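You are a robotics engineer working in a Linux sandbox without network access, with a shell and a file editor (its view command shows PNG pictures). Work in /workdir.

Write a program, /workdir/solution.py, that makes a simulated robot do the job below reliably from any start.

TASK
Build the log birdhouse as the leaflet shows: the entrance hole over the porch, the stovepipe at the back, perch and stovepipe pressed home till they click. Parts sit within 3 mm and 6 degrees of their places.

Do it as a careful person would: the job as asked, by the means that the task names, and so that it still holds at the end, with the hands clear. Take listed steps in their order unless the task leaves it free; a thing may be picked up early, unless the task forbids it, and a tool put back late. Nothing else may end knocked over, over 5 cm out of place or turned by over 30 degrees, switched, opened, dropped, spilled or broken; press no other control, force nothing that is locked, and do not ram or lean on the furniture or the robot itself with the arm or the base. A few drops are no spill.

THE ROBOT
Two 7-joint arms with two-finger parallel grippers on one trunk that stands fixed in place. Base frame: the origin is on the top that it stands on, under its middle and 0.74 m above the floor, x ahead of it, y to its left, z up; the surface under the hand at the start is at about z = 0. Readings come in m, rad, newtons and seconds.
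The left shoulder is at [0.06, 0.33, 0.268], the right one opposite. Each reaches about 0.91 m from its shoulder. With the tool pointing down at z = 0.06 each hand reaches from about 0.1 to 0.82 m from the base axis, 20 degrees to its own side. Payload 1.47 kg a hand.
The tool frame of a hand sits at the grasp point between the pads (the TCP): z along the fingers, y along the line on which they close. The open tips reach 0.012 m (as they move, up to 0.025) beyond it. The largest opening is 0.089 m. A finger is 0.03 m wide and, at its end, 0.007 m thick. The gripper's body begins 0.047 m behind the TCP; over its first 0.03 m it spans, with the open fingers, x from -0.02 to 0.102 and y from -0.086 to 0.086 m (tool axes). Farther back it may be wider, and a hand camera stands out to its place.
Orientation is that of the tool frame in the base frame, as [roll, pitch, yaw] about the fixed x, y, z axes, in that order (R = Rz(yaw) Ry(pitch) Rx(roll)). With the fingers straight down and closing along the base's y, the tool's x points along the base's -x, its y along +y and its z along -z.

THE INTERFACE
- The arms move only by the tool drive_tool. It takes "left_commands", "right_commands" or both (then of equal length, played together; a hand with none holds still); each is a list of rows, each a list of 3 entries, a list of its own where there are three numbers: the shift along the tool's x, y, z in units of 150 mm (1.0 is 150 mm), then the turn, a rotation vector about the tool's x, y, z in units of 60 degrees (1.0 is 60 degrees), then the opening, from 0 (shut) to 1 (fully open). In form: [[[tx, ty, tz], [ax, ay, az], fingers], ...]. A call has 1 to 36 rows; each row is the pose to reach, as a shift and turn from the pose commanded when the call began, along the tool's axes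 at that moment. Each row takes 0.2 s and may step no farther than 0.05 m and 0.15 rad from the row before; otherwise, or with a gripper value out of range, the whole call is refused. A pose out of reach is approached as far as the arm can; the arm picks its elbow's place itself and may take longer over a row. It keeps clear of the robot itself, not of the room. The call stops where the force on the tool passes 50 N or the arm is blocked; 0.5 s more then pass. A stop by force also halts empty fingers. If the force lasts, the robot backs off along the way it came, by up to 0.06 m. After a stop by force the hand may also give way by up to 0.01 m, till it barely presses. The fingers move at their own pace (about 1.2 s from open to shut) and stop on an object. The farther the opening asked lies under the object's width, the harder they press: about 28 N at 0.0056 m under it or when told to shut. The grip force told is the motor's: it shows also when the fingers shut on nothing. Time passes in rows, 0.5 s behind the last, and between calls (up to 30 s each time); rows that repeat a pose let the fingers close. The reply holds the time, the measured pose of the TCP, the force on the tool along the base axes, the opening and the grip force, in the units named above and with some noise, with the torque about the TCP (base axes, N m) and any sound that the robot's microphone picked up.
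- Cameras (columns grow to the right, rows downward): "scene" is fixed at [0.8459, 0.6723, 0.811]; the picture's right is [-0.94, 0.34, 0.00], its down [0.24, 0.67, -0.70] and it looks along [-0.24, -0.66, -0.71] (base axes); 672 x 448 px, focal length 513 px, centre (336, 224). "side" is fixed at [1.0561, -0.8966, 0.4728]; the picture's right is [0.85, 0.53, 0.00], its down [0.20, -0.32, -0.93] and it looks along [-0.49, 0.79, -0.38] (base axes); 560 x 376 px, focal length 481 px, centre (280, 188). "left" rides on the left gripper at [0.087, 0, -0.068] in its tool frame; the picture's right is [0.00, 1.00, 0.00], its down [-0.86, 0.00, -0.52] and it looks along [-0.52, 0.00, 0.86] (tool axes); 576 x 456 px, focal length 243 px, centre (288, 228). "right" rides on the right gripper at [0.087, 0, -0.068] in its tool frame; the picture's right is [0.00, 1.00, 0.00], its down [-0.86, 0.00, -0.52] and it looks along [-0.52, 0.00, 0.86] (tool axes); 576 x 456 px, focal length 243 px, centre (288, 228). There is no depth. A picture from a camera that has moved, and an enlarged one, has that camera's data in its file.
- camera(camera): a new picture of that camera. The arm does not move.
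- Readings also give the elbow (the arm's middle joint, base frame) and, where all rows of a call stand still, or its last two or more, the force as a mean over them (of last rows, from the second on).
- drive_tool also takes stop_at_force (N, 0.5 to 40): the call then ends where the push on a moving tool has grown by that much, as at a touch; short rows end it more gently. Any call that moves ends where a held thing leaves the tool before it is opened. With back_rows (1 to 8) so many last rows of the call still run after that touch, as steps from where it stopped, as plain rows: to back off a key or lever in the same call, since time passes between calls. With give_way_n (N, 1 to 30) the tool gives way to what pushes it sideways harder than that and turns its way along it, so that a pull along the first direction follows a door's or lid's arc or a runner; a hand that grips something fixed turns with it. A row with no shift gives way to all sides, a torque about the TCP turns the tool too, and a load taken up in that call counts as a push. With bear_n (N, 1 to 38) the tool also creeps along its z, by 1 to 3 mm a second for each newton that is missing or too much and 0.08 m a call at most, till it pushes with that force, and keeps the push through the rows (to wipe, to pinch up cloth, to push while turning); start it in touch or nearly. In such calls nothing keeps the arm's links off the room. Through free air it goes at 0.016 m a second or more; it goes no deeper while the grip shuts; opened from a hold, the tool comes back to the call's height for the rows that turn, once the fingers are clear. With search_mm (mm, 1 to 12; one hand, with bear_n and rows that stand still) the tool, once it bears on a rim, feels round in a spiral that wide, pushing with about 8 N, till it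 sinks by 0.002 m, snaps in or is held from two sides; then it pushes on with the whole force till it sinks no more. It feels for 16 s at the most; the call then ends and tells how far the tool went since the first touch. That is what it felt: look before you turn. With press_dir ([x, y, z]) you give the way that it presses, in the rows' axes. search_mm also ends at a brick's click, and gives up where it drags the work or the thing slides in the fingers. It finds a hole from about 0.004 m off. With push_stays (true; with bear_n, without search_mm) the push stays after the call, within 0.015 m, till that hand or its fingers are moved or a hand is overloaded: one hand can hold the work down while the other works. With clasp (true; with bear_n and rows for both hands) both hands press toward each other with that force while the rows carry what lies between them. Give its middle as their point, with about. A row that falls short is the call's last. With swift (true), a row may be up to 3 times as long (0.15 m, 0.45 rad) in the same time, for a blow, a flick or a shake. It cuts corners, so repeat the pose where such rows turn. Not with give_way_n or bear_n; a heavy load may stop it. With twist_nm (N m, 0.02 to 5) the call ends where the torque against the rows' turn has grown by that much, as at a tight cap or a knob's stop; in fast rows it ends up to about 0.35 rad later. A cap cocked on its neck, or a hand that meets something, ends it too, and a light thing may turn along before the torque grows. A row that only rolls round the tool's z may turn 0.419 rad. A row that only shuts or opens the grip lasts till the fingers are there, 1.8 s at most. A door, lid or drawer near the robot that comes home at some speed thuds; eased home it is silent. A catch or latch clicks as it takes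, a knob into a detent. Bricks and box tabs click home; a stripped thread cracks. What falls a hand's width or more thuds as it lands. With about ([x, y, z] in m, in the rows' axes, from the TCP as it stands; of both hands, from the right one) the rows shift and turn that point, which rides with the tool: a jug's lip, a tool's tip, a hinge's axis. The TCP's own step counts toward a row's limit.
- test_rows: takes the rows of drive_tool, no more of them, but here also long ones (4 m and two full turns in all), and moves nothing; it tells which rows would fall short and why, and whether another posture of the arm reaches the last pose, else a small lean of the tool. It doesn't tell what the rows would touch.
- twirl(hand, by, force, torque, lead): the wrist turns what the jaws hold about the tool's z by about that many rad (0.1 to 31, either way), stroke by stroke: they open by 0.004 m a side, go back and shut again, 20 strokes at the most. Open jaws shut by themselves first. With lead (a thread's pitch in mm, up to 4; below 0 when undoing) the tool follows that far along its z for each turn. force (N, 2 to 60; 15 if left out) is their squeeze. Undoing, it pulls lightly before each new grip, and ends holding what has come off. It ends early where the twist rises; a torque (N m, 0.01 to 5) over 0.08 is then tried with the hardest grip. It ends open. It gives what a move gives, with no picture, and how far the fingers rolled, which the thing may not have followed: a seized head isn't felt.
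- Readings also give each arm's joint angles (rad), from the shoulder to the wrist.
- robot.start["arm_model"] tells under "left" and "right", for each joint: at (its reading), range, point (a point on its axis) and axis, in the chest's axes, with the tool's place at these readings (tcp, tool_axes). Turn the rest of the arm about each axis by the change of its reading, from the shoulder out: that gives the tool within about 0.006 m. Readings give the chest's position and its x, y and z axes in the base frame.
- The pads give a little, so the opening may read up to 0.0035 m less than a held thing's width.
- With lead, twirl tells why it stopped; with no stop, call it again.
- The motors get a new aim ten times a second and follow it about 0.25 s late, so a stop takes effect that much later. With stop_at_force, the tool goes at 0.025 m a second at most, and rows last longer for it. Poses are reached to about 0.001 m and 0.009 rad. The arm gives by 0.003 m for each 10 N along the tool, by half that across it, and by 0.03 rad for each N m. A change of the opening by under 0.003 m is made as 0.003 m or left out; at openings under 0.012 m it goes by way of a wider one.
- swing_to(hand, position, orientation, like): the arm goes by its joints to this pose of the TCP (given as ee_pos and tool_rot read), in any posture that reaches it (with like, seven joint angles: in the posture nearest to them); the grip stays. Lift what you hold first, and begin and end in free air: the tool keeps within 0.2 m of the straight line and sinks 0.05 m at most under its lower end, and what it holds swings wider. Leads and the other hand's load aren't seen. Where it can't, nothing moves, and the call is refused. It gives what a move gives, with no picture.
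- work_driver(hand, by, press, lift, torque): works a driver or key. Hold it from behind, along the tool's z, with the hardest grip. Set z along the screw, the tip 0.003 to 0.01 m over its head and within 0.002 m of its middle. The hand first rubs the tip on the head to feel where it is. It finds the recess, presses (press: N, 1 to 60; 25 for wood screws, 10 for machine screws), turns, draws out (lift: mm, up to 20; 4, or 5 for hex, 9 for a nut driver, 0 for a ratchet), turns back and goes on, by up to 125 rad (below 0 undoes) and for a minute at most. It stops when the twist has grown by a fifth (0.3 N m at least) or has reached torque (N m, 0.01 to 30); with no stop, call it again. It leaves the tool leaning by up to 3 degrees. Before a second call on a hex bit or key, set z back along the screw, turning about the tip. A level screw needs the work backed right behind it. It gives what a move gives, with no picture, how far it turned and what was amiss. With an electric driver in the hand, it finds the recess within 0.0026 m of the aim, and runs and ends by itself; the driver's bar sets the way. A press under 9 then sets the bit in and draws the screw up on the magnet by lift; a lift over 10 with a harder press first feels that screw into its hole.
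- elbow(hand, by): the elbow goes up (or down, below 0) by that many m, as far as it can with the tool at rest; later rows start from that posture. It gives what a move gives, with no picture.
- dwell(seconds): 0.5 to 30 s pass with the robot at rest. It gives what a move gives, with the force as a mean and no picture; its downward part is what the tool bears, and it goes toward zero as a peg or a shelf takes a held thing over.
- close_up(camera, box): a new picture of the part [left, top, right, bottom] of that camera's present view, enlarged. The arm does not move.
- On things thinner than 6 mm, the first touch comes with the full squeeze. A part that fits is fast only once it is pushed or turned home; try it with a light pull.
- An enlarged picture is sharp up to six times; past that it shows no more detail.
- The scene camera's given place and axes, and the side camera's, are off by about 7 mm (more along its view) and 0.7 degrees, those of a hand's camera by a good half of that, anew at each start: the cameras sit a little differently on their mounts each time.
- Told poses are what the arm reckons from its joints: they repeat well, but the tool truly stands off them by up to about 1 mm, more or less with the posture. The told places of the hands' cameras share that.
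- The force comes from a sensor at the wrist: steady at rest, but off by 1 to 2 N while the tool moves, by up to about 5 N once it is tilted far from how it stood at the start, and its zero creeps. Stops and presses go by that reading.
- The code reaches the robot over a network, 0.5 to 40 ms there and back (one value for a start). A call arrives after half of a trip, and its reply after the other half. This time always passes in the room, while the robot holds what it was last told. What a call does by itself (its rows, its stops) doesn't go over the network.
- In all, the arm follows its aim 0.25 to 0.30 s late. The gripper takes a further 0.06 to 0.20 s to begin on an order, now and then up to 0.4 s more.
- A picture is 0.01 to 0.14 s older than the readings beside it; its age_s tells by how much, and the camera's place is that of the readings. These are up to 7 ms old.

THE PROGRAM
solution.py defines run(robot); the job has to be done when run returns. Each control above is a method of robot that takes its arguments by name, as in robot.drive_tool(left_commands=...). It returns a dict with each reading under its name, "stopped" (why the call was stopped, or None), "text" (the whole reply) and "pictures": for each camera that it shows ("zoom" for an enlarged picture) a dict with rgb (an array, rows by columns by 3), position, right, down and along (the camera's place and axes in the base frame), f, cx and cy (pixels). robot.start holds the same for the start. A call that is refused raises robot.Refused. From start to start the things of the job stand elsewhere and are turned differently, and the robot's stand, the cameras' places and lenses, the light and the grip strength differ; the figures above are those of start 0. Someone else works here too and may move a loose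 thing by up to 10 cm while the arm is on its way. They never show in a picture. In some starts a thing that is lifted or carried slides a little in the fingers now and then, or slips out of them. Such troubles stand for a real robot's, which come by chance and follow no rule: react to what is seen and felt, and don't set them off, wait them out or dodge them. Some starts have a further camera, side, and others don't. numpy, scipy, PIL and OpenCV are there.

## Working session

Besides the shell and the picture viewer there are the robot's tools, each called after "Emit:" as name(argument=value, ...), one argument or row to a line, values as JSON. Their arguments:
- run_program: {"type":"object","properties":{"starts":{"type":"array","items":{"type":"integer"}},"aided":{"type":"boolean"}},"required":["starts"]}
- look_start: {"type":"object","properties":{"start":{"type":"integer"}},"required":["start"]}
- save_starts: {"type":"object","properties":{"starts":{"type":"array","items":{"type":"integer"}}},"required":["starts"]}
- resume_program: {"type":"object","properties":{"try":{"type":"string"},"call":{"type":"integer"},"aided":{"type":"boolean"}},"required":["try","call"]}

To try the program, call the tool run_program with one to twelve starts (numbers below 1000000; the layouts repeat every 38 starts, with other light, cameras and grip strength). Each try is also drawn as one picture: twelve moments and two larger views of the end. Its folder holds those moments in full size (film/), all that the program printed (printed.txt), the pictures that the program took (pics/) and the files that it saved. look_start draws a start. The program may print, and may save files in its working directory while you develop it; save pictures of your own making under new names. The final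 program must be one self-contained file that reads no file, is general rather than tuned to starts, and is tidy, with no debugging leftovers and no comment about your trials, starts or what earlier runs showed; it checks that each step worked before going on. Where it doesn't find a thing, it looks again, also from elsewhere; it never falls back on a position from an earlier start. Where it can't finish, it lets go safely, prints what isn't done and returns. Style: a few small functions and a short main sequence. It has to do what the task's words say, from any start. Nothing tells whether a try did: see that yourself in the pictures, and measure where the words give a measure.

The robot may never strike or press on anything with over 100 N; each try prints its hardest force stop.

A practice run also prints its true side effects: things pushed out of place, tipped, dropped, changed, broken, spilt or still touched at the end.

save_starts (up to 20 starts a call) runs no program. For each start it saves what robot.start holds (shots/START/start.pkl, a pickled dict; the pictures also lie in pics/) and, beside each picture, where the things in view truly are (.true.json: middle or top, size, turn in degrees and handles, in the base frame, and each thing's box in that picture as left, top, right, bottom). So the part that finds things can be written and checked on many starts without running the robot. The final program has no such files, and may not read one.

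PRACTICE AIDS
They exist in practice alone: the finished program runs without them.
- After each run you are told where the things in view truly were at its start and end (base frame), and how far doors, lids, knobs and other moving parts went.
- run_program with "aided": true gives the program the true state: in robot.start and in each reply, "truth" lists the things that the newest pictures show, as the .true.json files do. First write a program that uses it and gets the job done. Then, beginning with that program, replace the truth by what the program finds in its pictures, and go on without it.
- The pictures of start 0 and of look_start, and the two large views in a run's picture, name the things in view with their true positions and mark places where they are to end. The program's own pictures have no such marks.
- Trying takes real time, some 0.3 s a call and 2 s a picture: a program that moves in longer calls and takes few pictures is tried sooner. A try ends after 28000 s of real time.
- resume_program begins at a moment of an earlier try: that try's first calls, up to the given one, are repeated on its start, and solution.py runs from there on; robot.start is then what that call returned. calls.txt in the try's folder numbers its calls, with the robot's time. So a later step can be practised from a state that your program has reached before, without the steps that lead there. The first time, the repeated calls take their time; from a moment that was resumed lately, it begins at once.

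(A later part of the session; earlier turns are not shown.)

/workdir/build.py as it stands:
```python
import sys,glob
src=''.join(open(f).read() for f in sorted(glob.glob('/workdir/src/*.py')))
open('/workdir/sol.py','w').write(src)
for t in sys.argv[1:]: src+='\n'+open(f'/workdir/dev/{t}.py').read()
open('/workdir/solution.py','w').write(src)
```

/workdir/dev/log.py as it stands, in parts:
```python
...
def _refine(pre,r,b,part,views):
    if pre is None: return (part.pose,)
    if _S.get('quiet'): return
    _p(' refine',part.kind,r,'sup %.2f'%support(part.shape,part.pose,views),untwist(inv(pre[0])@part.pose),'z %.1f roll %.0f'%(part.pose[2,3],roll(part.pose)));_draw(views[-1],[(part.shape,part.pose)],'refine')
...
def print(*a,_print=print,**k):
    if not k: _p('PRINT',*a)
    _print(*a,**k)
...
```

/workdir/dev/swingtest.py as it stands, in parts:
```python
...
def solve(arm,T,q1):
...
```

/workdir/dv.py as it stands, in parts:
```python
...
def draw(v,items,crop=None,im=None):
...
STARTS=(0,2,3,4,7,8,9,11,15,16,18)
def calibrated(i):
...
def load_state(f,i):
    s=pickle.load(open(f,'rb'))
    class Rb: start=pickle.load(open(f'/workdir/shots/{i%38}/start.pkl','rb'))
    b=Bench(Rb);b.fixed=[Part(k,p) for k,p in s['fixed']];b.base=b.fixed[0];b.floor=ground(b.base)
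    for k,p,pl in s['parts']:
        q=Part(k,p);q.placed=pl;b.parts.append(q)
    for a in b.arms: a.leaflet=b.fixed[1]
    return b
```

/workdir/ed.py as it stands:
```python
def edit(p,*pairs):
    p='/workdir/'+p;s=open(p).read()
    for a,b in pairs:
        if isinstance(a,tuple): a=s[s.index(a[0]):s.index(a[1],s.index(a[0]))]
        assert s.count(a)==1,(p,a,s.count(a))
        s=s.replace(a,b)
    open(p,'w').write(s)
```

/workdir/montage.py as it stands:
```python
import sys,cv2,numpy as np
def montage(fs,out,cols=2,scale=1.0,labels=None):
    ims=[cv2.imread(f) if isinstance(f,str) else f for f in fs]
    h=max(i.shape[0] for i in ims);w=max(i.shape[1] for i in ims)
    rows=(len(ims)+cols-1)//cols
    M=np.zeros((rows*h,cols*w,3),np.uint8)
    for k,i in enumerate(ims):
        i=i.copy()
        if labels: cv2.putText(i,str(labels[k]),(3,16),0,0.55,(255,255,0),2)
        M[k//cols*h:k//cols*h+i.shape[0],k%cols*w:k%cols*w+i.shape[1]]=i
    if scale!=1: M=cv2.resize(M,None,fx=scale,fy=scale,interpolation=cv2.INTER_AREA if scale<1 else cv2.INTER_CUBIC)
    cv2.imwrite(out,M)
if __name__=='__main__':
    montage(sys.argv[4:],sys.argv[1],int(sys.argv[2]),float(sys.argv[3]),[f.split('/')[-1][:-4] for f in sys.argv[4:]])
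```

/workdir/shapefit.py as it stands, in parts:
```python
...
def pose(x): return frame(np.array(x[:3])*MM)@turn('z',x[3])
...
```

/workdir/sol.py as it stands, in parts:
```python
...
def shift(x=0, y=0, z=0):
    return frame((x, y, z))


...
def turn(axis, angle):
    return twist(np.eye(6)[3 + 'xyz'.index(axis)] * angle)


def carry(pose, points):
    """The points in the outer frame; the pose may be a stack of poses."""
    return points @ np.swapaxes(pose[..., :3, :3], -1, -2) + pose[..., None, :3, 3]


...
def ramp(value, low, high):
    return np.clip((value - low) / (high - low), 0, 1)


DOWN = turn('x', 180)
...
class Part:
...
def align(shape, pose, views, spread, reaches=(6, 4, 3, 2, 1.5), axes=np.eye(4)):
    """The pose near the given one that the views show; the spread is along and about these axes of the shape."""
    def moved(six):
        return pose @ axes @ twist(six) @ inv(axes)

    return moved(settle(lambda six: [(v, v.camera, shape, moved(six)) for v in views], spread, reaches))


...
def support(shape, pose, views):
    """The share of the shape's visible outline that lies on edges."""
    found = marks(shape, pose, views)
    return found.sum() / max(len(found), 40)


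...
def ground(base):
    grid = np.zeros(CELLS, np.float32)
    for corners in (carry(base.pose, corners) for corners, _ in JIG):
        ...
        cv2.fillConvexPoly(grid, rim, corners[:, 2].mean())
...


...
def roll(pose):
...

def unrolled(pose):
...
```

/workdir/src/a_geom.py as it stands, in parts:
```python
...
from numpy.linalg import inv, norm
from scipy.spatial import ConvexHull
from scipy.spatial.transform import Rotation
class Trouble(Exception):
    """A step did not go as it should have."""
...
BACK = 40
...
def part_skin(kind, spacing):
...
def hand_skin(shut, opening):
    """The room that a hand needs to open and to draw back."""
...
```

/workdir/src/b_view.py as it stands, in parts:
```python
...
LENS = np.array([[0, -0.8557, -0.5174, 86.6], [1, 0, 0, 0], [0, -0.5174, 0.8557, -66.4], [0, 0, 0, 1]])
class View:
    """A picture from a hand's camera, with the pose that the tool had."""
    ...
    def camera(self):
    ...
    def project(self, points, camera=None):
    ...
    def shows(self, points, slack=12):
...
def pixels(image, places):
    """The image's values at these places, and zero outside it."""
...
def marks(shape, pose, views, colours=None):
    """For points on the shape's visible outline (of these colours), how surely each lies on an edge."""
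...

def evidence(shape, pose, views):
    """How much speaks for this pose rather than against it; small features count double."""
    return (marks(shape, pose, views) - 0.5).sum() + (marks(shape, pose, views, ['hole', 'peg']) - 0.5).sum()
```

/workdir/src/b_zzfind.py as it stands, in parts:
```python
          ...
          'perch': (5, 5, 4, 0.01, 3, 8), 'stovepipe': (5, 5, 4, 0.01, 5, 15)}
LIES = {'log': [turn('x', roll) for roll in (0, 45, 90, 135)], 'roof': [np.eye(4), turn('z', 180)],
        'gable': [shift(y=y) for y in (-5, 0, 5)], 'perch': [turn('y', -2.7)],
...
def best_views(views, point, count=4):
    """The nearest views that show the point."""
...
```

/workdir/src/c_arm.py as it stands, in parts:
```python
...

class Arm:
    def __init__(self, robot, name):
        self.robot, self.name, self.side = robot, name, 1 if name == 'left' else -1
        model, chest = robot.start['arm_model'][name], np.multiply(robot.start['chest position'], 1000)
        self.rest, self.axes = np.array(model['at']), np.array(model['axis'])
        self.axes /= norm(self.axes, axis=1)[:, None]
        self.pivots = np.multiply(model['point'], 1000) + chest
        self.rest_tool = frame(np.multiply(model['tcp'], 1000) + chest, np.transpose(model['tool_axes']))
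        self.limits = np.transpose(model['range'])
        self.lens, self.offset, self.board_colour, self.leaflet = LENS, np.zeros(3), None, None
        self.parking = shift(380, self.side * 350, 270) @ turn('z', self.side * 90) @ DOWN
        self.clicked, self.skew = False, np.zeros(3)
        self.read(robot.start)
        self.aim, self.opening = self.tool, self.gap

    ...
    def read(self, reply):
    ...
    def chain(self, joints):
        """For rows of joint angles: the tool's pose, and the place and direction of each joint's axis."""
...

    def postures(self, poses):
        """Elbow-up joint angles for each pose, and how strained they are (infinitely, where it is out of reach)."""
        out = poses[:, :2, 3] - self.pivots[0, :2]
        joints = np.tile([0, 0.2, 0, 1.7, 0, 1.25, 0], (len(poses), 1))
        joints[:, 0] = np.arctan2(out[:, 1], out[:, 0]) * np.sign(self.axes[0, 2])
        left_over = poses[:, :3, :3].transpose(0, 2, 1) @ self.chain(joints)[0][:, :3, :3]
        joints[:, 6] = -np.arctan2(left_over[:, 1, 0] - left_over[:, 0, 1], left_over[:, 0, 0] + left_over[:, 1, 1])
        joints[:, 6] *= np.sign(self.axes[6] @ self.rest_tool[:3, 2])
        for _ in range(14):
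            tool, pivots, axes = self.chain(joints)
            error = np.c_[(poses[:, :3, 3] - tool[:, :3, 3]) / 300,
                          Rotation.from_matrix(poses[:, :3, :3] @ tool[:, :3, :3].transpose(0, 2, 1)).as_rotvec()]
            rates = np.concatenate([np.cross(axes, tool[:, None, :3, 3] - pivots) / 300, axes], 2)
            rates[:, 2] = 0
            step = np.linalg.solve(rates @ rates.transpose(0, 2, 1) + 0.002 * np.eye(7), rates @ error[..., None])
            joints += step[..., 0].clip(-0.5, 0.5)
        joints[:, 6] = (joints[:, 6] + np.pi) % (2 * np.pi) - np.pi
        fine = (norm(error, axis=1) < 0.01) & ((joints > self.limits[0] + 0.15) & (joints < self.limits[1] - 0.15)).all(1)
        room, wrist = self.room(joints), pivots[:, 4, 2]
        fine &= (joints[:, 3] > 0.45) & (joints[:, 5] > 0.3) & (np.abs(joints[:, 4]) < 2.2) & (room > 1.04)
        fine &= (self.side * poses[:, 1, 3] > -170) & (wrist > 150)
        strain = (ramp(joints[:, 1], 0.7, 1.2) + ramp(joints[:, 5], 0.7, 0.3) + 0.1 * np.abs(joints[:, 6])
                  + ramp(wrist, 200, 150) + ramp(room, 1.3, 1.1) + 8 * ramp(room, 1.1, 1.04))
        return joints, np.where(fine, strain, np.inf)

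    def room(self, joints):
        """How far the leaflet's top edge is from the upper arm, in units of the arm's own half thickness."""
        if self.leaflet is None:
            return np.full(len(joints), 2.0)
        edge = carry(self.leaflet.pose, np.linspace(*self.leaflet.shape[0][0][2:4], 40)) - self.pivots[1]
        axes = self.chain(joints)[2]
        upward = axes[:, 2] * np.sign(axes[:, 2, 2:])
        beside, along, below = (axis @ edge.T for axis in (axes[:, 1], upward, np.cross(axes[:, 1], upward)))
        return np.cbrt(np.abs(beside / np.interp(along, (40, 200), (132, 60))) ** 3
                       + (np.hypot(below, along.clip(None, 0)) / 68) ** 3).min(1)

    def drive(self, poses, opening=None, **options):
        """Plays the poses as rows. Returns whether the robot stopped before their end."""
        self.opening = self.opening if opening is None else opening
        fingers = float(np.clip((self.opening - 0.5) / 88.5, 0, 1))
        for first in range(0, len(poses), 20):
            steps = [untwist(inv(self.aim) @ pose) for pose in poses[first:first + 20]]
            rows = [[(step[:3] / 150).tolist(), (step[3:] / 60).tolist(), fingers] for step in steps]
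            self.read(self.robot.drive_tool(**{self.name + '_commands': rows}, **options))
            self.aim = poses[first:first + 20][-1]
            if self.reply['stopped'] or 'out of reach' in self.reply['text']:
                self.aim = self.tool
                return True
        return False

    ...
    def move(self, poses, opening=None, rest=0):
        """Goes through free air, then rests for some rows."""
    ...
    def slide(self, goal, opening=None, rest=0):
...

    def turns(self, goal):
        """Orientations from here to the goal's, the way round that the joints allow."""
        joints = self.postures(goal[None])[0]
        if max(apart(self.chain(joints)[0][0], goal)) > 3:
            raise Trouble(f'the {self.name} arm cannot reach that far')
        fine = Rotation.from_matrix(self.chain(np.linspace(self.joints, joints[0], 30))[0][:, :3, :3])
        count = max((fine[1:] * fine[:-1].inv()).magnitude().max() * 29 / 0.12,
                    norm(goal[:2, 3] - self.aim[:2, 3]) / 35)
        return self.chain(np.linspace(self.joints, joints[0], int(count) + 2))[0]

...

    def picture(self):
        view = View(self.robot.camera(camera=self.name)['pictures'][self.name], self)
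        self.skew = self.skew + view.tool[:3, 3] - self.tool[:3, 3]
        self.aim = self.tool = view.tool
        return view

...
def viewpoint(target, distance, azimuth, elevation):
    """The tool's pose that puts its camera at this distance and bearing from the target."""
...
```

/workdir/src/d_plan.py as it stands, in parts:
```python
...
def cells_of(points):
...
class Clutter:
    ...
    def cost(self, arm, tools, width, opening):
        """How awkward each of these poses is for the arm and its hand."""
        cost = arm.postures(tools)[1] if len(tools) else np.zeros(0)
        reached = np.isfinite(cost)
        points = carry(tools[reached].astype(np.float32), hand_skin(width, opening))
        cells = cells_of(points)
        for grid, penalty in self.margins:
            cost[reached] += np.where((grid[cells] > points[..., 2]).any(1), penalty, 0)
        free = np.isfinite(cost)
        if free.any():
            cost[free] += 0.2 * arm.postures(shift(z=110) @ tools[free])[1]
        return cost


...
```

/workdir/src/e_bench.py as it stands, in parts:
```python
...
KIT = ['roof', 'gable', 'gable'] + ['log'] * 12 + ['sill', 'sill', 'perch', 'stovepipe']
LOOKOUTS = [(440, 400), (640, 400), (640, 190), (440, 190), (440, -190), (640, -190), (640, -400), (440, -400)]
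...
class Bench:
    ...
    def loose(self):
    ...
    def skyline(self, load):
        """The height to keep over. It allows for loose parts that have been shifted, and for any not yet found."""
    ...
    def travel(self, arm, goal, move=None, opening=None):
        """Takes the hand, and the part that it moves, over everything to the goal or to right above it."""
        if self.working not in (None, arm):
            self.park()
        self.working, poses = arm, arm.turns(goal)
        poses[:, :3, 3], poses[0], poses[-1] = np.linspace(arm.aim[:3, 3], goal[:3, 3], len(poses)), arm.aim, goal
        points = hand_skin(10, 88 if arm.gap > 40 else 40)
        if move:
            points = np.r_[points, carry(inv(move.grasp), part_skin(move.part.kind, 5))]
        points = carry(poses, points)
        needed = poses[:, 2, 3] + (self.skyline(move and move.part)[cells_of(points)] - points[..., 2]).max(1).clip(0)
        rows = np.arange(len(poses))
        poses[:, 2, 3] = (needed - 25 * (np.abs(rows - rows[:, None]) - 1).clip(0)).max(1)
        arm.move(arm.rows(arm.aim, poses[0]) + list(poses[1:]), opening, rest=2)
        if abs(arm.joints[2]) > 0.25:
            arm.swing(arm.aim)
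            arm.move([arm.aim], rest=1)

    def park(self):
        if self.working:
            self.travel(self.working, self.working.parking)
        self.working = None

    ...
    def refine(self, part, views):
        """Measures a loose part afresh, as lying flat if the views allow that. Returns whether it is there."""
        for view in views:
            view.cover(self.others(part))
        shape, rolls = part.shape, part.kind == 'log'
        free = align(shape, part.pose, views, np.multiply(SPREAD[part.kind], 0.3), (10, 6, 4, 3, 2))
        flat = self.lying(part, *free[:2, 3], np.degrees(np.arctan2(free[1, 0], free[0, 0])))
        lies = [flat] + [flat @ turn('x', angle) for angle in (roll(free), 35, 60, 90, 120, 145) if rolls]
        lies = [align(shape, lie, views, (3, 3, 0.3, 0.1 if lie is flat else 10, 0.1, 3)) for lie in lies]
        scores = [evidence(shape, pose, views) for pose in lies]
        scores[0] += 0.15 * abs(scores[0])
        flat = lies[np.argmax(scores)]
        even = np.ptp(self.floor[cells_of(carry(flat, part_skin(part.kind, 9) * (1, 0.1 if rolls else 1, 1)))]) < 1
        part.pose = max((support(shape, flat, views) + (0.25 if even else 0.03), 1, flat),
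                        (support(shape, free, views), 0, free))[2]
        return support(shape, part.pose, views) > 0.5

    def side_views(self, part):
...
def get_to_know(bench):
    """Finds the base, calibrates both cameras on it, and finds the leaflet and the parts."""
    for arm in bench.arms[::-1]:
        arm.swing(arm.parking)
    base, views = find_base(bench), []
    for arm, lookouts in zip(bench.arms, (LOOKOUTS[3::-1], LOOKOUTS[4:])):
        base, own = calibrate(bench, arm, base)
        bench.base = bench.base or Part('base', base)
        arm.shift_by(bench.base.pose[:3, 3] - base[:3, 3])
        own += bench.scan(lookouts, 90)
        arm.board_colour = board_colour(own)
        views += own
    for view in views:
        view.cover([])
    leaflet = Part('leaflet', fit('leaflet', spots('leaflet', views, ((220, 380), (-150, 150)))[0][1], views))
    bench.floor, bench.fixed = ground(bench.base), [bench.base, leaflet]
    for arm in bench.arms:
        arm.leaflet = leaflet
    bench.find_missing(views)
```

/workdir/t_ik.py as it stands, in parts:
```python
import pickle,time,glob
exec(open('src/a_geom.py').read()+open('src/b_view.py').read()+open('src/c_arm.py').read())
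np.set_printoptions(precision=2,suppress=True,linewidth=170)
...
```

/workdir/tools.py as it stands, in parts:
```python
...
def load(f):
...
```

View /tmp/m.png

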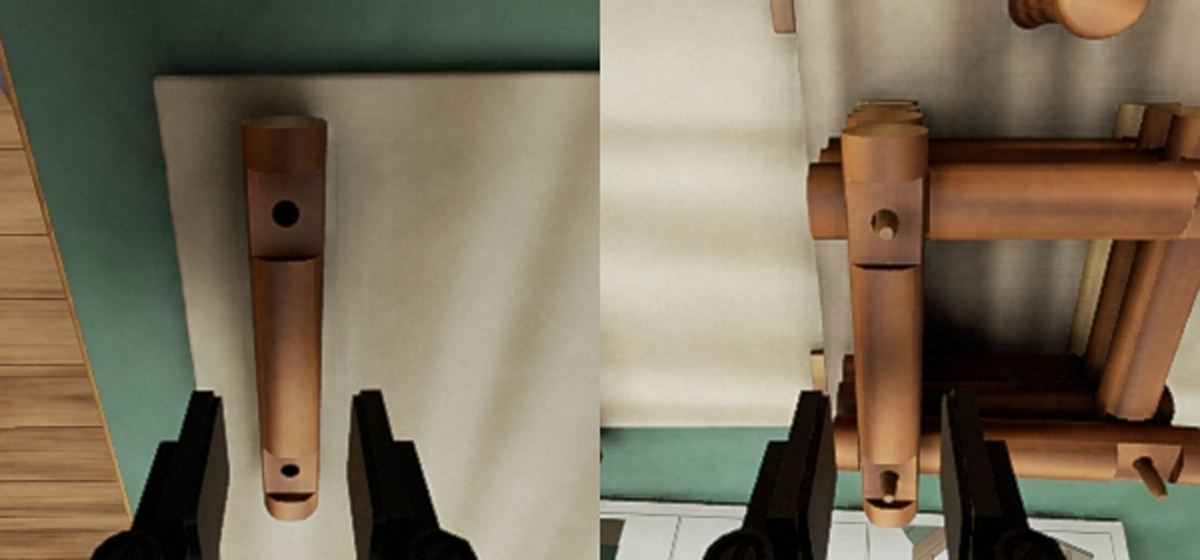

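```bash
cd /workdir && python3 - <<'E'
from ed import edit
edit('src/c_arm.py',
(('    def postures(self, poses):','    def room(self'),'''    def solve(self, poses, joints):
        """Joint angles for the poses, found from these on with the upper arm's roll kept, and whether they serve."""
        for _ in range(14):
            tool, pivots, axes = self.chain(joints)
            error = np.c_[(poses[:, :3, 3] - tool[:, :3, 3]) / 300,
                          Rotation.from_matrix(poses[:, :3, :3] @ tool[:, :3, :3].transpose(0, 2, 1)).as_rotvec()]
            rates = np.concatenate([np.cross(axes, tool[:, None, :3, 3] - pivots) / 300, axes], 2)
            rates[:, 2] = 0
            step = np.linalg.solve(rates @ rates.transpose(0, 2, 1) + 0.002 * np.eye(7), rates @ error[..., None])
            joints = joints + step[..., 0].clip(-0.5, 0.5)
        return joints, norm(error, axis=1) < 0.01

    def postures(self, poses):
        """Elbow-up joint angles for each pose, and how strained they are (infinitely, where it is out of reach).

        To the arm's own side, the upper arm rolls so that the shoulder's housing stays turned away from the leaflet.
        """
        wrist = carry(poses, np.array([[0, 0, -WRIST]]))[:, 0] - self.pivots[1]
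        bearing = np.arctan2(wrist[:, 1], wrist[:, 0])
        joints = np.tile([0, 0.2, 0, 1.7, 0, 1.25, 0], (len(poses), 1))
        joints[:, 2] = self.side * np.clip(ROLL[0] + self.side * bearing, 0, ROLL[1])
        joints[:, 0] = bearing - joints[:, 2]
        left_over = poses[:, :3, :3].transpose(0, 2, 1) @ self.chain(joints)[0][:, :3, :3]
        joints[:, 6] = -np.arctan2(left_over[:, 1, 0] - left_over[:, 0, 1], left_over[:, 0, 0] + left_over[:, 1, 1])
        joints[:, 6] *= np.sign(self.axes[6] @ self.rest_tool[:3, 2])
        joints, fine = self.solve(poses, joints)
        joints[:, 6] = (joints[:, 6] + np.pi) % (2 * np.pi) - np.pi
        room, height = self.room(joints), wrist[:, 2] + self.pivots[1, 2]
        fine &= ((joints > self.limits[0] + 0.15) & (joints < self.limits[1] - 0.15)).all(1) & (room > 1.05)
        fine &= (joints[:, 3] > 0.55) & (joints[:, 5] > 0.3) & (np.abs(joints[:, 4]) < 2.2)
        fine &= (self.side * poses[:, 1, 3] > -170) & (height > 150)
        strain = (ramp(joints[:, 1], 0.7, 1.2) + 2 * ramp(joints[:, 3], 0.9, 0.55) + ramp(joints[:, 5], 0.7, 0.3)
                  + 0.1 * np.abs(joints[:, 6]) + ramp(height, 200, 150) + ramp(room, 1.3, 1.1) + 6 * ramp(room, 1.12, 1.05))
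        return joints, np.where(fine, strain, np.inf)

'''),
('np.interp(along, (40, 200), (132, 60))','np.interp(along, (100, 230), (135, 60))'),
('class Arm:','WRIST, ROLL = 263, [0.35, 0.8]\n\n\nclass Arm:'))
E
python3 build.py; cat > t_h.py <<'E'
from dv import *
import dv
b=load_state('runs/019_start15/state0061.pkl',15)
a=b.arms[1]
print('wrist in tool',carry(inv(a.rest_tool),a.pivots[4:7]),a.axes[0],a.axes[2],b.arms[0].axes[0],b.arms[0].axes[2])
print(a.room(np.array([[0.244, 1.203, 0.026, 0.778, 0.719, 1.765, 0.876],[0.241, 1.239, 0.033, 0.728, 0.712, 1.777, 0.874],[0.195, 1.388, 0.091, 0.438, 0.67, 1.897, 0.963]])))
print(b.arms[0].room(np.array([[-0.26, 0.698, -0.113, 1.442, 0.119, 0.571, 1.503],[0.005, 0.901, -0.007, 1.087, 0.0, 0.716, 1.574],[0.223, 0.906, 0.066, 1.077, -0.082, 0.724, 1.614],[0.449, 0.981, 0.143, 0.949, -0.155, 0.782, 1.639],[0.705, 1.136, 0.225, 0.649, -0.243, 0.932, 1.642],[0.005, 1.203, -0.014, 0.543, 0.007, 0.955, 1.576]])))
for s in (2,9,4):
    b=load_state(sorted(glob.glob(f'runs/019_start{s}/state*.pkl'))[0],s);L=b.fixed[1];print(s,carry(L.pose,L.shape[0][0][2:4]).ravel())
a=b.arms[1];print(a.room(np.array([[ 0.04,0.87,-0.01,0.97,-0.47,1.52,-1.11],[0.04,0.96,-0.02,1.09,-0.48,1.32,-1.02]])))
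for R in ((0,0),(0.35,0.8),(0.6,1.1),(0.9,1.3)):
    ROLL[:]=R;print(R)
    for y in (-480,-420,-330,-250,-150,-50):
        P=np.array([shift(x,y,36)@turn('z',90)@DOWN for x in (350,400,450,510,560,620,670,720)])
        j,s=a.postures(P);print(y,a.room(j),j[:,1].round(1))
E
python3 t_h.py
```

```text
wrist in tool [[  58.43  -48.69 -246.81]
 [  58.43  -48.69 -246.81]
 [   0.02    0.02 -149.8 ]] [0. 0. 1.] [-0.05 -0.4   0.92] [ 0.  0. -1.] [ 0.08 -0.1  -0.99]
[1.01 0.99 0.94]
[0.95 0.95 1.01 1.01 0.84 0.82]
2 [ 148.73 -256.29  262.26  120.45  162.76  262.22]
9 [ 136.61 -145.99  262.36  164.87  273.06  262.23]
4 [ 114.84 -218.13  262.23  174.75  197.57  262.23]
[0.92 0.9 ]
(0, 0)
-480 [0.92 0.92 0.92 0.92 0.92 0.92 0.92 0.91] [-0.   0.1  0.2  0.3  0.5  0.6  0.8  0.9]
-420 [0.92 0.92 0.93 0.93 0.94 0.93 0.92 0.91] [-0.1  0.   0.2  0.3  0.4  0.6  0.7  0.9]
-330 [1.03 1.03 1.03 1.03 1.01 0.99 0.96 0.92] [-0.2 -0.   0.1  0.3  0.4  0.6  0.7  0.9]
-250 [1.29 1.25 1.22 1.17 1.13 1.06 1.   0.93] [-0.1  0.   0.1  0.3  0.4  0.6  0.7  0.9]
-150 [1.57 1.51 1.44 1.35 1.26 1.15 1.04 0.91] [-0.   0.1  0.2  0.4  0.5  0.6  0.8  1. ]
-50 [1.72 1.64 1.56 1.44 1.33 1.17 1.   0.75] [0.2 0.3 0.4 0.5 0.6 0.8 0.9 1.2]
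(0.35, 0.8)
-480 [1.32 1.4  1.38 1.29 1.2  1.07 0.96 0.87] [-0.1  0.1  0.3  0.4  0.6  0.7  0.9  1. ]
-420 [1.32 1.38 1.39 1.33 1.25 1.13 1.02 0.9 ] [-0.1  0.   0.2  0.4  0.5  0.6  0.8  1. ]
-330 [1.34 1.37 1.38 1.35 1.29 1.18 1.07 0.94] [-0.2 -0.   0.1  0.3  0.4  0.6  0.7  0.9]
-250 [1.37 1.37 1.37 1.34 1.29 1.2  1.09 0.95] [-0.1  0.   0.1  0.3  0.4  0.6  0.7  0.9]
-150 [1.57 1.51 1.44 1.35 1.27 1.18 1.07 0.91] [-0.   0.1  0.2  0.4  0.5  0.6  0.8  1. ]
-50 [1.72 1.64 1.56 1.44 1.33 1.17 1.   0.75] [0.2 0.3 0.4 0.5 0.6 0.8 0.9 1.2]
(0.6, 1.1)
-480 [1.58 1.63 1.56 1.41 1.26 1.07 0.93 0.82] [-0.1  0.2  0.4  0.6  0.7  0.8  1.   1.1]
-420 [1.55 1.62 1.61 1.51 1.37 1.19 1.02 0.86] [-0.2  0.   0.2  0.4  0.6  0.8  0.9  1.1]
-330 [1.55 1.61 1.62 1.56 1.46 1.29 1.12 0.93] [-0.2 -0.   0.2  0.3  0.5  0.7  0.8  1. ]
-250 [1.59 1.61 1.61 1.56 1.47 1.32 1.16 0.96] [-0.1  0.   0.2  0.3  0.5  0.6  0.8  1. ]
-150 [1.61 1.61 1.59 1.53 1.45 1.31 1.14 0.92] [-0.   0.1  0.2  0.4  0.5  0.7  0.8  1. ]
-50 [1.72 1.64 1.56 1.47 1.38 1.22 1.03 0.73] [0.2 0.3 0.4 0.5 0.6 0.8 0.9 1.2]
(0.9, 1.3)
-480 [1.72 1.72 1.45 1.22 1.05 0.87 0.76 0.72] [-0.1  0.4  0.7  0.9  1.   1.1  1.2  1.3]
-420 [1.74 1.8  1.71 1.48 1.28 1.05 0.87 0.74] [-0.3  0.1  0.4  0.6  0.8  1.   1.1  1.2]
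-330 [1.75 1.79 1.78 1.65 1.49 1.25 1.04 0.83] [-0.2 -0.   0.2  0.5  0.6  0.8  1.   1.1]
-250 [1.77 1.8  1.78 1.69 1.56 1.34 1.13 0.89] [-0.1  0.   0.2  0.4  0.6  0.7  0.9  1.1]
-150 [1.79 1.79 1.76 1.67 1.55 1.35 1.13 0.86] [-0.   0.1  0.3  0.4  0.6  0.7  0.9  1.1]
-50 [1.78 1.76 1.7  1.6  1.48 1.27 1.02 0.67] [0.2 0.3 0.4 0.5 0.6 0.8 1.  1.3]
```

```bash
cd /workdir && python3 - <<'E'
from ed import edit
edit('src/c_arm.py',
(('        wrist = carry(poses, np.array([[0, 0, -WRIST]]))','        left_over'),'''        wrist = carry(poses, np.array([[0, 0, -247]]))[:, 0] - self.pivots[1]
        inward = -self.side * np.arctan2(wrist[:, 1], wrist[:, 0])
        joints = np.tile([0, 0.2, 0, 1.7, 0, 1.25, 0], (len(poses), 1))
        joints[:, 2] = np.clip(inward - 0.5, -0.9, 0)
        joints[:, 0] = inward - joints[:, 2]
'''),
('WRIST, ROLL = 263, [0.35, 0.8]\n\n\n',''),
('room, height = self.room(joints), wrist[:, 2] + self.pivots[1, 2]','''_, pivots, axes = self.chain(joints)
        room, height = self.room(axes), pivots[:, 4, 2]'''),
(('    def room(self','    def drive('),'''    def room(self, axes):
        """How far the leaflet's top edge is from the upper arm, in units of the arm's own half thickness."""
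        edge = np.linspace(*self.leaflet_top, 40) - self.pivots[1]
        upward = axes[:, 2] * np.sign(axes[:, 2, 2:])
        beside, along, below = (axis @ edge.T for axis in (axes[:, 1], upward, np.cross(axes[:, 1], upward)))
        return np.cbrt(np.abs(beside / np.interp(along, (100, 230), (135, 60))) ** 3
                       + (np.hypot(below, along.clip(None, 0)) / 68) ** 3).min(1)

'''),
("self.lens, self.offset, self.board_colour, self.leaflet = LENS, np.zeros(3), None, None",
 "self.lens, self.offset, self.board_colour = LENS, np.zeros(3), None\n        self.leaflet_top = np.array([(140, -275, 262), (140, 275, 262)])"),
(('    def turns(self','    def picture('),'''    def route(self, goal):
        """Joint angles on the way from here to the goal, at STRIDE steps to a swing."""
        end = self.postures(goal[None])[0][0]
        swings = int(max(norm(goal[:2, 3] - self.aim[:2, 3]) / 330, np.abs(end - self.joints)[:6].max() / 1.5)) + 1
        return np.linspace(self.joints, end, STRIDE * swings + 1)

    def swing(self, goal, like):
        """Goes to the goal by the joints, into a posture like the given one."""
        joints, reached = self.solve(goal[None], like[None])
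        if not reached[0]:
            raise Trouble(f'the {self.name} arm cannot reach that far')
        self.read(self.robot.swing_to(hand=self.name, like=joints[0].tolist(),
                                      position=((goal[:3, 3] - self.offset - self.skew) / 1000).tolist(),
                                      orientation=Rotation.from_matrix(goal[:3, :3]).as_euler('xyz').tolist()))
        self.aim = self.tool if self.reply['stopped'] else goal
        if self.reply['stopped']:
            raise Trouble(f'the {self.name} arm was stopped ({self.reply["stopped"]})')

'''),
('class Arm:','STRIDE = 16\n\n\nclass Arm:'))
edit('src/e_bench.py',
(('        self.working, poses = arm, arm.turns(goal)','    def park('),'''        self.working, joints = arm, arm.route(goal)
        poses = arm.chain(joints)[0]
        poses[0], poses[-1] = arm.aim, goal
        points = hand_skin(10, 88 if arm.gap > 40 else 40)
        if move:
            points = np.r_[points, carry(inv(move.grasp), part_skin(move.part.kind, 5))]
        points, steps, stops = carry(poses, points), np.arange(len(poses)), poses[::STRIDE]
        lack = (self.skyline(move and move.part)[cells_of(points)] - points[..., 2]).max(1)
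        needed = np.interp(steps, steps[::STRIDE], stops[:, 2, 3]) + lack
        stops[:, 2, 3] = np.maximum(stops[:, 2, 3], maximum_filter1d(needed, 2 * STRIDE + 1)[::STRIDE])
        if stops[0, 2, 3] > arm.aim[2, 3] + 1:
            arm.slide(stops[0])
        for stop, like in zip(stops[1:], joints[STRIDE::STRIDE]):
            arm.swing(stop, like)
        arm.move([arm.aim], opening, rest=1)

'''),
('''        arm.swing(arm.parking)
''','''        bench.working = arm
        bench.park()
'''),
("        arm.leaflet = leaflet","        arm.leaflet_top = carry(leaflet.pose, leaflet.shape[0][0][2:4])"))
edit('src/a_geom.py',('from scipy.spatial import ConvexHull','from scipy.ndimage import maximum_filter1d\nfrom scipy.spatial import ConvexHull'))
edit('src/d_plan.py',
('''            cost[free] += 0.2 * arm.postures(shift(z=110) @ tools[free])[1]
''','''            drawn_back = np.r_[shift(z=110) @ tools[free], tools[free] @ shift(z=-BACK)]
            cost[free] += 0.2 * arm.postures(drawn_back)[1].reshape(2, -1).sum(0)
'''))
edit('src/b_view.py',
(('def evidence(shape','.sum() + (marks'),'''def dark_holes(shape, pose, views):
    """How many times the views show a dark spot where the shape has a hole."""
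    count = 0
    for view, rim in itertools.product(views, [carry(pose, rim) for rim, colour in shape if colour == 'hole']):
        middle = rim.mean(0)
        sight = view.camera[:3, 3] - middle
        if view.shows(middle[None])[0] and sight @ pose[:3, 2] > 0.3 * norm(sight):
            inner, outer = (pixels(view.rgb, view.project(middle + k * (rim - middle)))[:, 0] + 20 for k in (0.5, 1.6))
            count += ramp(np.percentile(outer, 30) / np.percentile(inner, 80), 1.15, 1.8)
    return count


def evidence(shape, pose, views):
    """How much speaks for this pose rather than against it; small features count double."""
    return 15 * dark_holes(shape, pose, views) + (marks(shape, pose, views) - 0.5)'''))
edit('dv.py',("    for a in b.arms: a.leaflet=b.fixed[1]","""    for a in b.arms:
        a.leaflet_top=carry(b.fixed[1].pose,b.fixed[1].shape[0][0][2:4]);a.lens,a.offset,a.board_colour=s['arms'][a.name][:3]"""))
open('dv.py','a').write('''
def run_views(run,b):
    """call number -> View, for the pictures up to the last state file"""
    s=pickle.load(open(sorted(glob.glob(run+'/state*.pkl'))[-1],'rb'));out={};A={a.name:a for a in b.arms}
    for f in glob.glob(run+'/pics/*_left.json')+glob.glob(run+'/pics/*_right.json'):
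        d=json.load(open(f));n=f.split('_')[-1][:-5];d['rgb']=np.zeros((456,576,3),np.uint8)
        t=View(d,A[n]).told
        for c,nm,told,gap in s['views']:
            if nm==n and c not in out and np.abs(told-t).max()<1e-3:
                d['rgb']=cv2.imread(f[:-5]+'.png')[...,::-1];A[n].gap=gap;out[c]=View(d,A[n]);break
    return out
''')
E
python3 build.py; cat runs/019_start9/pics/501_right.json | head -c 500; cat > t_h.py <<'E'
from dv import *
for s in (4,15):
  b=load_state('runs/019_start%d/state0061.pkl'%s,s)
  for wide in (0,1):
    if wide:
        for a in b.arms: a.leaflet_top=np.array([(140, -275, 262), (140, 275, 262)])
    for a in b.arms:
        for yb in (-50,50):
            P=np.array([viewpoint((485,yb,55),215,a.side*k,68) for k in (90,0,-90,180)]);print(a.name,'calib',a.postures(P)[1],end=' ')
        P=np.array([viewpoint((x,y,0),310,np.sign(y)*90,85) for x,y in LOOKOUTS if y*a.side>0]+[a.parking]);print('scan',a.postures(P)[1])
E
python3 t_h.py
```

```text
{"position": [0.4183, 0.0387, 0.2055], "right": [1.0, -0.0053, -0.008], "down": [-0.0004, -0.8523, 0.5231], "along": [-0.0096, -0.5229, -0.8523], "f": 243.1, "cx": 288.0, "cy": 228.0, "age_s": 0.051}Traceback (most recent call last):
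  File "/workdir/t_h.py", line 3, in <module>
    b=load_state('runs/019_start%d/state0061.pkl'%s,s)
  File "/workdir/dv.py", line 43, in load_state
    s=pickle.load(open(f,'rb'))
                  ~~~~^^^^^^^^
FileNotFoundError: [Errno 2] No such file or directory: 'runs/019_start4/state0061.pkl'
```

```bash
cd /workdir && sed -i "s#load_state('runs/019_start%d/state0061.pkl'%s,s)#load_state(sorted(glob.glob('runs/019_start%d/state*.pkl'%s))[0],s)#" t_h.py && python3 t_h.py
```

```text
left calib [0.23 0.07 0.08 0.24] left calib [0.22 0.06 0.1  0.26] scan [0.19 0.16 0.2  0.22 0.18]
right calib [0.22 0.06 0.1  0.26] right calib [0.23 0.07 0.08 0.24] scan [0.22 0.2  0.16 0.19 0.18]
left calib [0.23 0.07 0.08 0.24] left calib [0.22 0.06 0.1  0.26] scan [0.19 0.16 0.55 0.22 0.18]
right calib [0.22 0.06 0.1  0.26] right calib [0.23 0.07 0.08 0.24] scan [0.22 0.55 0.16 0.19 0.18]
left calib [0.23 0.07 0.08 0.24] left calib [0.22 0.06 0.1  0.26] scan [0.19 0.16 0.2  0.22 0.18]
right calib [0.22 0.06 0.1  0.26] right calib [0.23 0.07 0.08 0.24] scan [0.22 0.2  0.16 0.19 0.18]
left calib [0.23 0.07 0.08 0.24] left calib [0.22 0.06 0.1  0.26] scan [0.19 0.16 0.56 0.22 0.18]
right calib [0.22 0.06 0.1  0.26] right calib [0.23 0.07 0.08 0.24] scan [0.22 0.56 0.16 0.19 0.18]
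```

```bash
cd /workdir && python3 - <<'E'
from ed import edit
edit('src/e_bench.py',
(('        lies = [flat] + [flat @','        flat = lies[np'),'''        lies = [align(shape, flat, views, (3, 3, 0.3, 0.1, 0.1, 3))]
        lies += [align(shape, flat @ turn('x', angle), views, (3, 3, 0.3, 8, 0.1, 3))
                 for angle in (roll(free), 30, 60, 90, -60, -30) if rolls]
        scores = [evidence(shape, pose, views) for pose in lies]
        scores[:2] = [score + share * (30 + abs(score)) for score, share in zip(scores, (0.15, 0.08))]
'''),
('''        return support(shape, part.pose, views) > 0.5
''','''        if rolls:
            part.pose = unrolled(part.pose) @ turn('x', roll(part.pose))
        return support(shape, part.pose, views) > 0.5
'''))
edit('src/b_zzfind.py',("for roll in (0, 45, 90, 135)]","for roll in (0, 45, 90, -45)]"))
E
python3 build.py; cat > t_h.py <<'E'
from dv import *
for s in (4,9,2):
    run='runs/019_start%d'%s;S=sorted(glob.glob(run+'/state*.pkl'));b=load_state(S[0],s);V=run_views(run,b);out=[]
    for f in sorted(glob.glob(run+'/d*_refine.jpg')):
        c=int(f.split('/d')[-1][:4])
        if c not in V: continue
        st=[x for x in S if int(x[-8:-4])<c][-1];b2=load_state(st,s);v=V[c]
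        tip=carry(v.tool,np.array([[0,0,60]]))[0]
        p=min(b2.loose(),key=lambda p:norm(carry(p.pose,part_skin(p.kind,9))-tip,axis=1).min())
        if p.kind!='log': continue
        r0=roll(p.pose);p.pose=unrolled(p.pose)@turn('x',r0);ok=b2.refine(p,[v]);out.append('%d:%.0f>%.0f(%.1f)'%(c,r0,roll(p.pose),dark_holes(p.shape,p.pose,[v])))
    print(s,' '.join(out))
ims=[]
for i in STARTS:
    base,arms,V=calibrated(i);views=[v for k,vs in V.items() if k[1] in('survey','calib') for v in vs]
    b=load_state(S[0],2);b.base.pose=base;b.floor=ground(b.base);b.fixed=b.fixed[:1]
    F=pickle.load(open('v/found%d.pkl'%i,'rb'))
    if i==0: print(type(F),str(F)[:200])
    F=F['parts'] if isinstance(F,dict) else F
    b.parts=[Part(*x[:2]) for x in F if x[0] in KIT];out=[]
    for p in b.parts:
        if p.kind=='log':
            p.pose=unrolled(p.pose)@turn('x',roll(p.pose));near=best_views(views,p.pose[:3,3]);b.refine(p,near);d=dark_holes(p.shape,p.pose,near)
            out.append('%.0f(%.0f)'%(roll(p.pose),d))
            if abs(roll(p.pose))>3 or d<2: ims.append(cv2.putText(draw(near[0],[(p.shape,p.pose)],220),'%d %.0f'%(i,roll(p.pose)),(3,14),0,.5,(0,0,255),2))
    print(i,' '.join(out))
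ims+=[ims[0]*0]*(-len(ims)%6);cv2.imwrite('/tmp/m.png',cv2.vconcat([cv2.hconcat(ims[k:k+6]) for k in range(0,len(ims),6)]))
E
python3 t_h.py
```

```text
4 155:-0>-0(2.0) 157:-0>0(2.0) 179:27>-0(2.0) 183:27>0(2.0) 185:27>0(2.0) 207:0>0(2.0) 209:0>-0(1.8) 228:-0>-0(2.0) 230:-0>-0(2.0) 249:0>-0(1.8) 251:0>-0(1.5) 272:0>0(1.0) 274:0>0(1.0) 276:0>0(1.0) 278:-0>0(1.0) 283:0>0(2.0) 285:0>0(2.0) 304:-0>-0(0.0) 306:-0>0(0.0)
9 209:-0>-0(2.0) 211:-0>-0(2.0) 233:-0>0(2.0) 235:-0>0(1.9) 254:0>0(2.0) 256:0>0(1.7) 258:-0>0(2.0) 260:-0>0(2.0) 279:0>0(1.4) 281:0>0(1.5) 302:0>-0(2.0) 304:0>-0(2.0) 329:-0>-0(1.7) 331:-0>-0(2.0) 356:-0>-0(2.0) 358:-0>-0(2.0) 381:0>-0(2.0) 383:0>-0(2.0) 406:0>-0(2.0) 408:0>-0(2.0) 433:0>-0(2.0) 435:0>-0(2.0) 460:0>-0(2.0) 462:0>-0(2.0)
2 154:0>-0(1.8) 156:0>0(2.0) 178:-0>0(2.0) 180:-0>0(2.0) 199:-0>0(2.0) 201:-0>0(2.0) 220:0>0(2.0) 222:0>0(2.0) 241:0>-0(1.4) 243:0>-0(1.6) 267:2>-0(1.7) 269:2>0(1.6) 294:-0>-0(1.9) 296:-0>-0(2.0) 319:-0>-0(1.0) 321:-0>0(1.0) 340:0>0(2.0) 342:0>0(2.0) 365:0>-0(1.0) 367:0>0(1.0) 389:-1>-0(1.8) 391:-1>-0(2.0)
<class 'list'> [('base', array([[  1.  ,   0.  ,   0.  , 464.6 ],
       [ -0.  ,   1.  ,  -0.  , -50.63],
       [ -0.  ,   0.  ,   1.  ,  20.  ],
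       [  0.  ,   0.  ,   0.  ,   1.  ]])), ('leaflet', array([[  1
0 0(4) 0(4) 0(4) 0(4) -0(4) 0(7) 0(4) 0(5) 0(7) 0(6) -0(7) -3(6)
2 0(5) 0(5) 0(5) -0(4) 0(7) 0(5) 0(6) 0(6) 0(6) -0(8) -0(8) 12(3)
3 -0(4) 0(7) 0(7) 0(6) -0(7) 0(6) -0(8) 0(8) 0(6) -2(5) -0(6) 36(0)
4 0(4) 0(5) 0(4) 0(4) 0(4) 0(6) 0(4) -0(5) -0(6) -0(6) -0(4) -0(3)
7 2(6) 0(6) -0(6) -0(6) 0(6) 0(5) -0(6) -0(5) 0(6) -0(8) 0(7) -0(5)
8 -0(6) 0(6) -0(7) 0(7) 0(7) 0(8) 0(5) -0(4) -0(5) 0(6) 0(5) 0(7)
9 0(4) 0(5) 0(4) -0(4) 0(7) -0(4) -0(5) 0(4) -0(8) 0(8) 0(6) -0(6)
11 -0(4) -0(4) 0(4) -0(5) -0(5) -0(4) 0(7) 9(5) 4(7) 0(7) 0(8) 0(5)
15 0(6) 0(6) 0(6) -0(6) -0(6) 0(5) 0(6) 0(5) 0(5) 0(8) 0(8) -0(4)
16 0(6) 0(6) -0(5) 0(6) 0(8) -3(6) -0(6) -0(8) -0(6) 4(5) 0(8) -3(7)
18 -0(4) -0(4) 0(7) 0(5) 0(4) -0(4) 0(7) -0(6) -0(3) -0(5) 1(3) 90(0)
```

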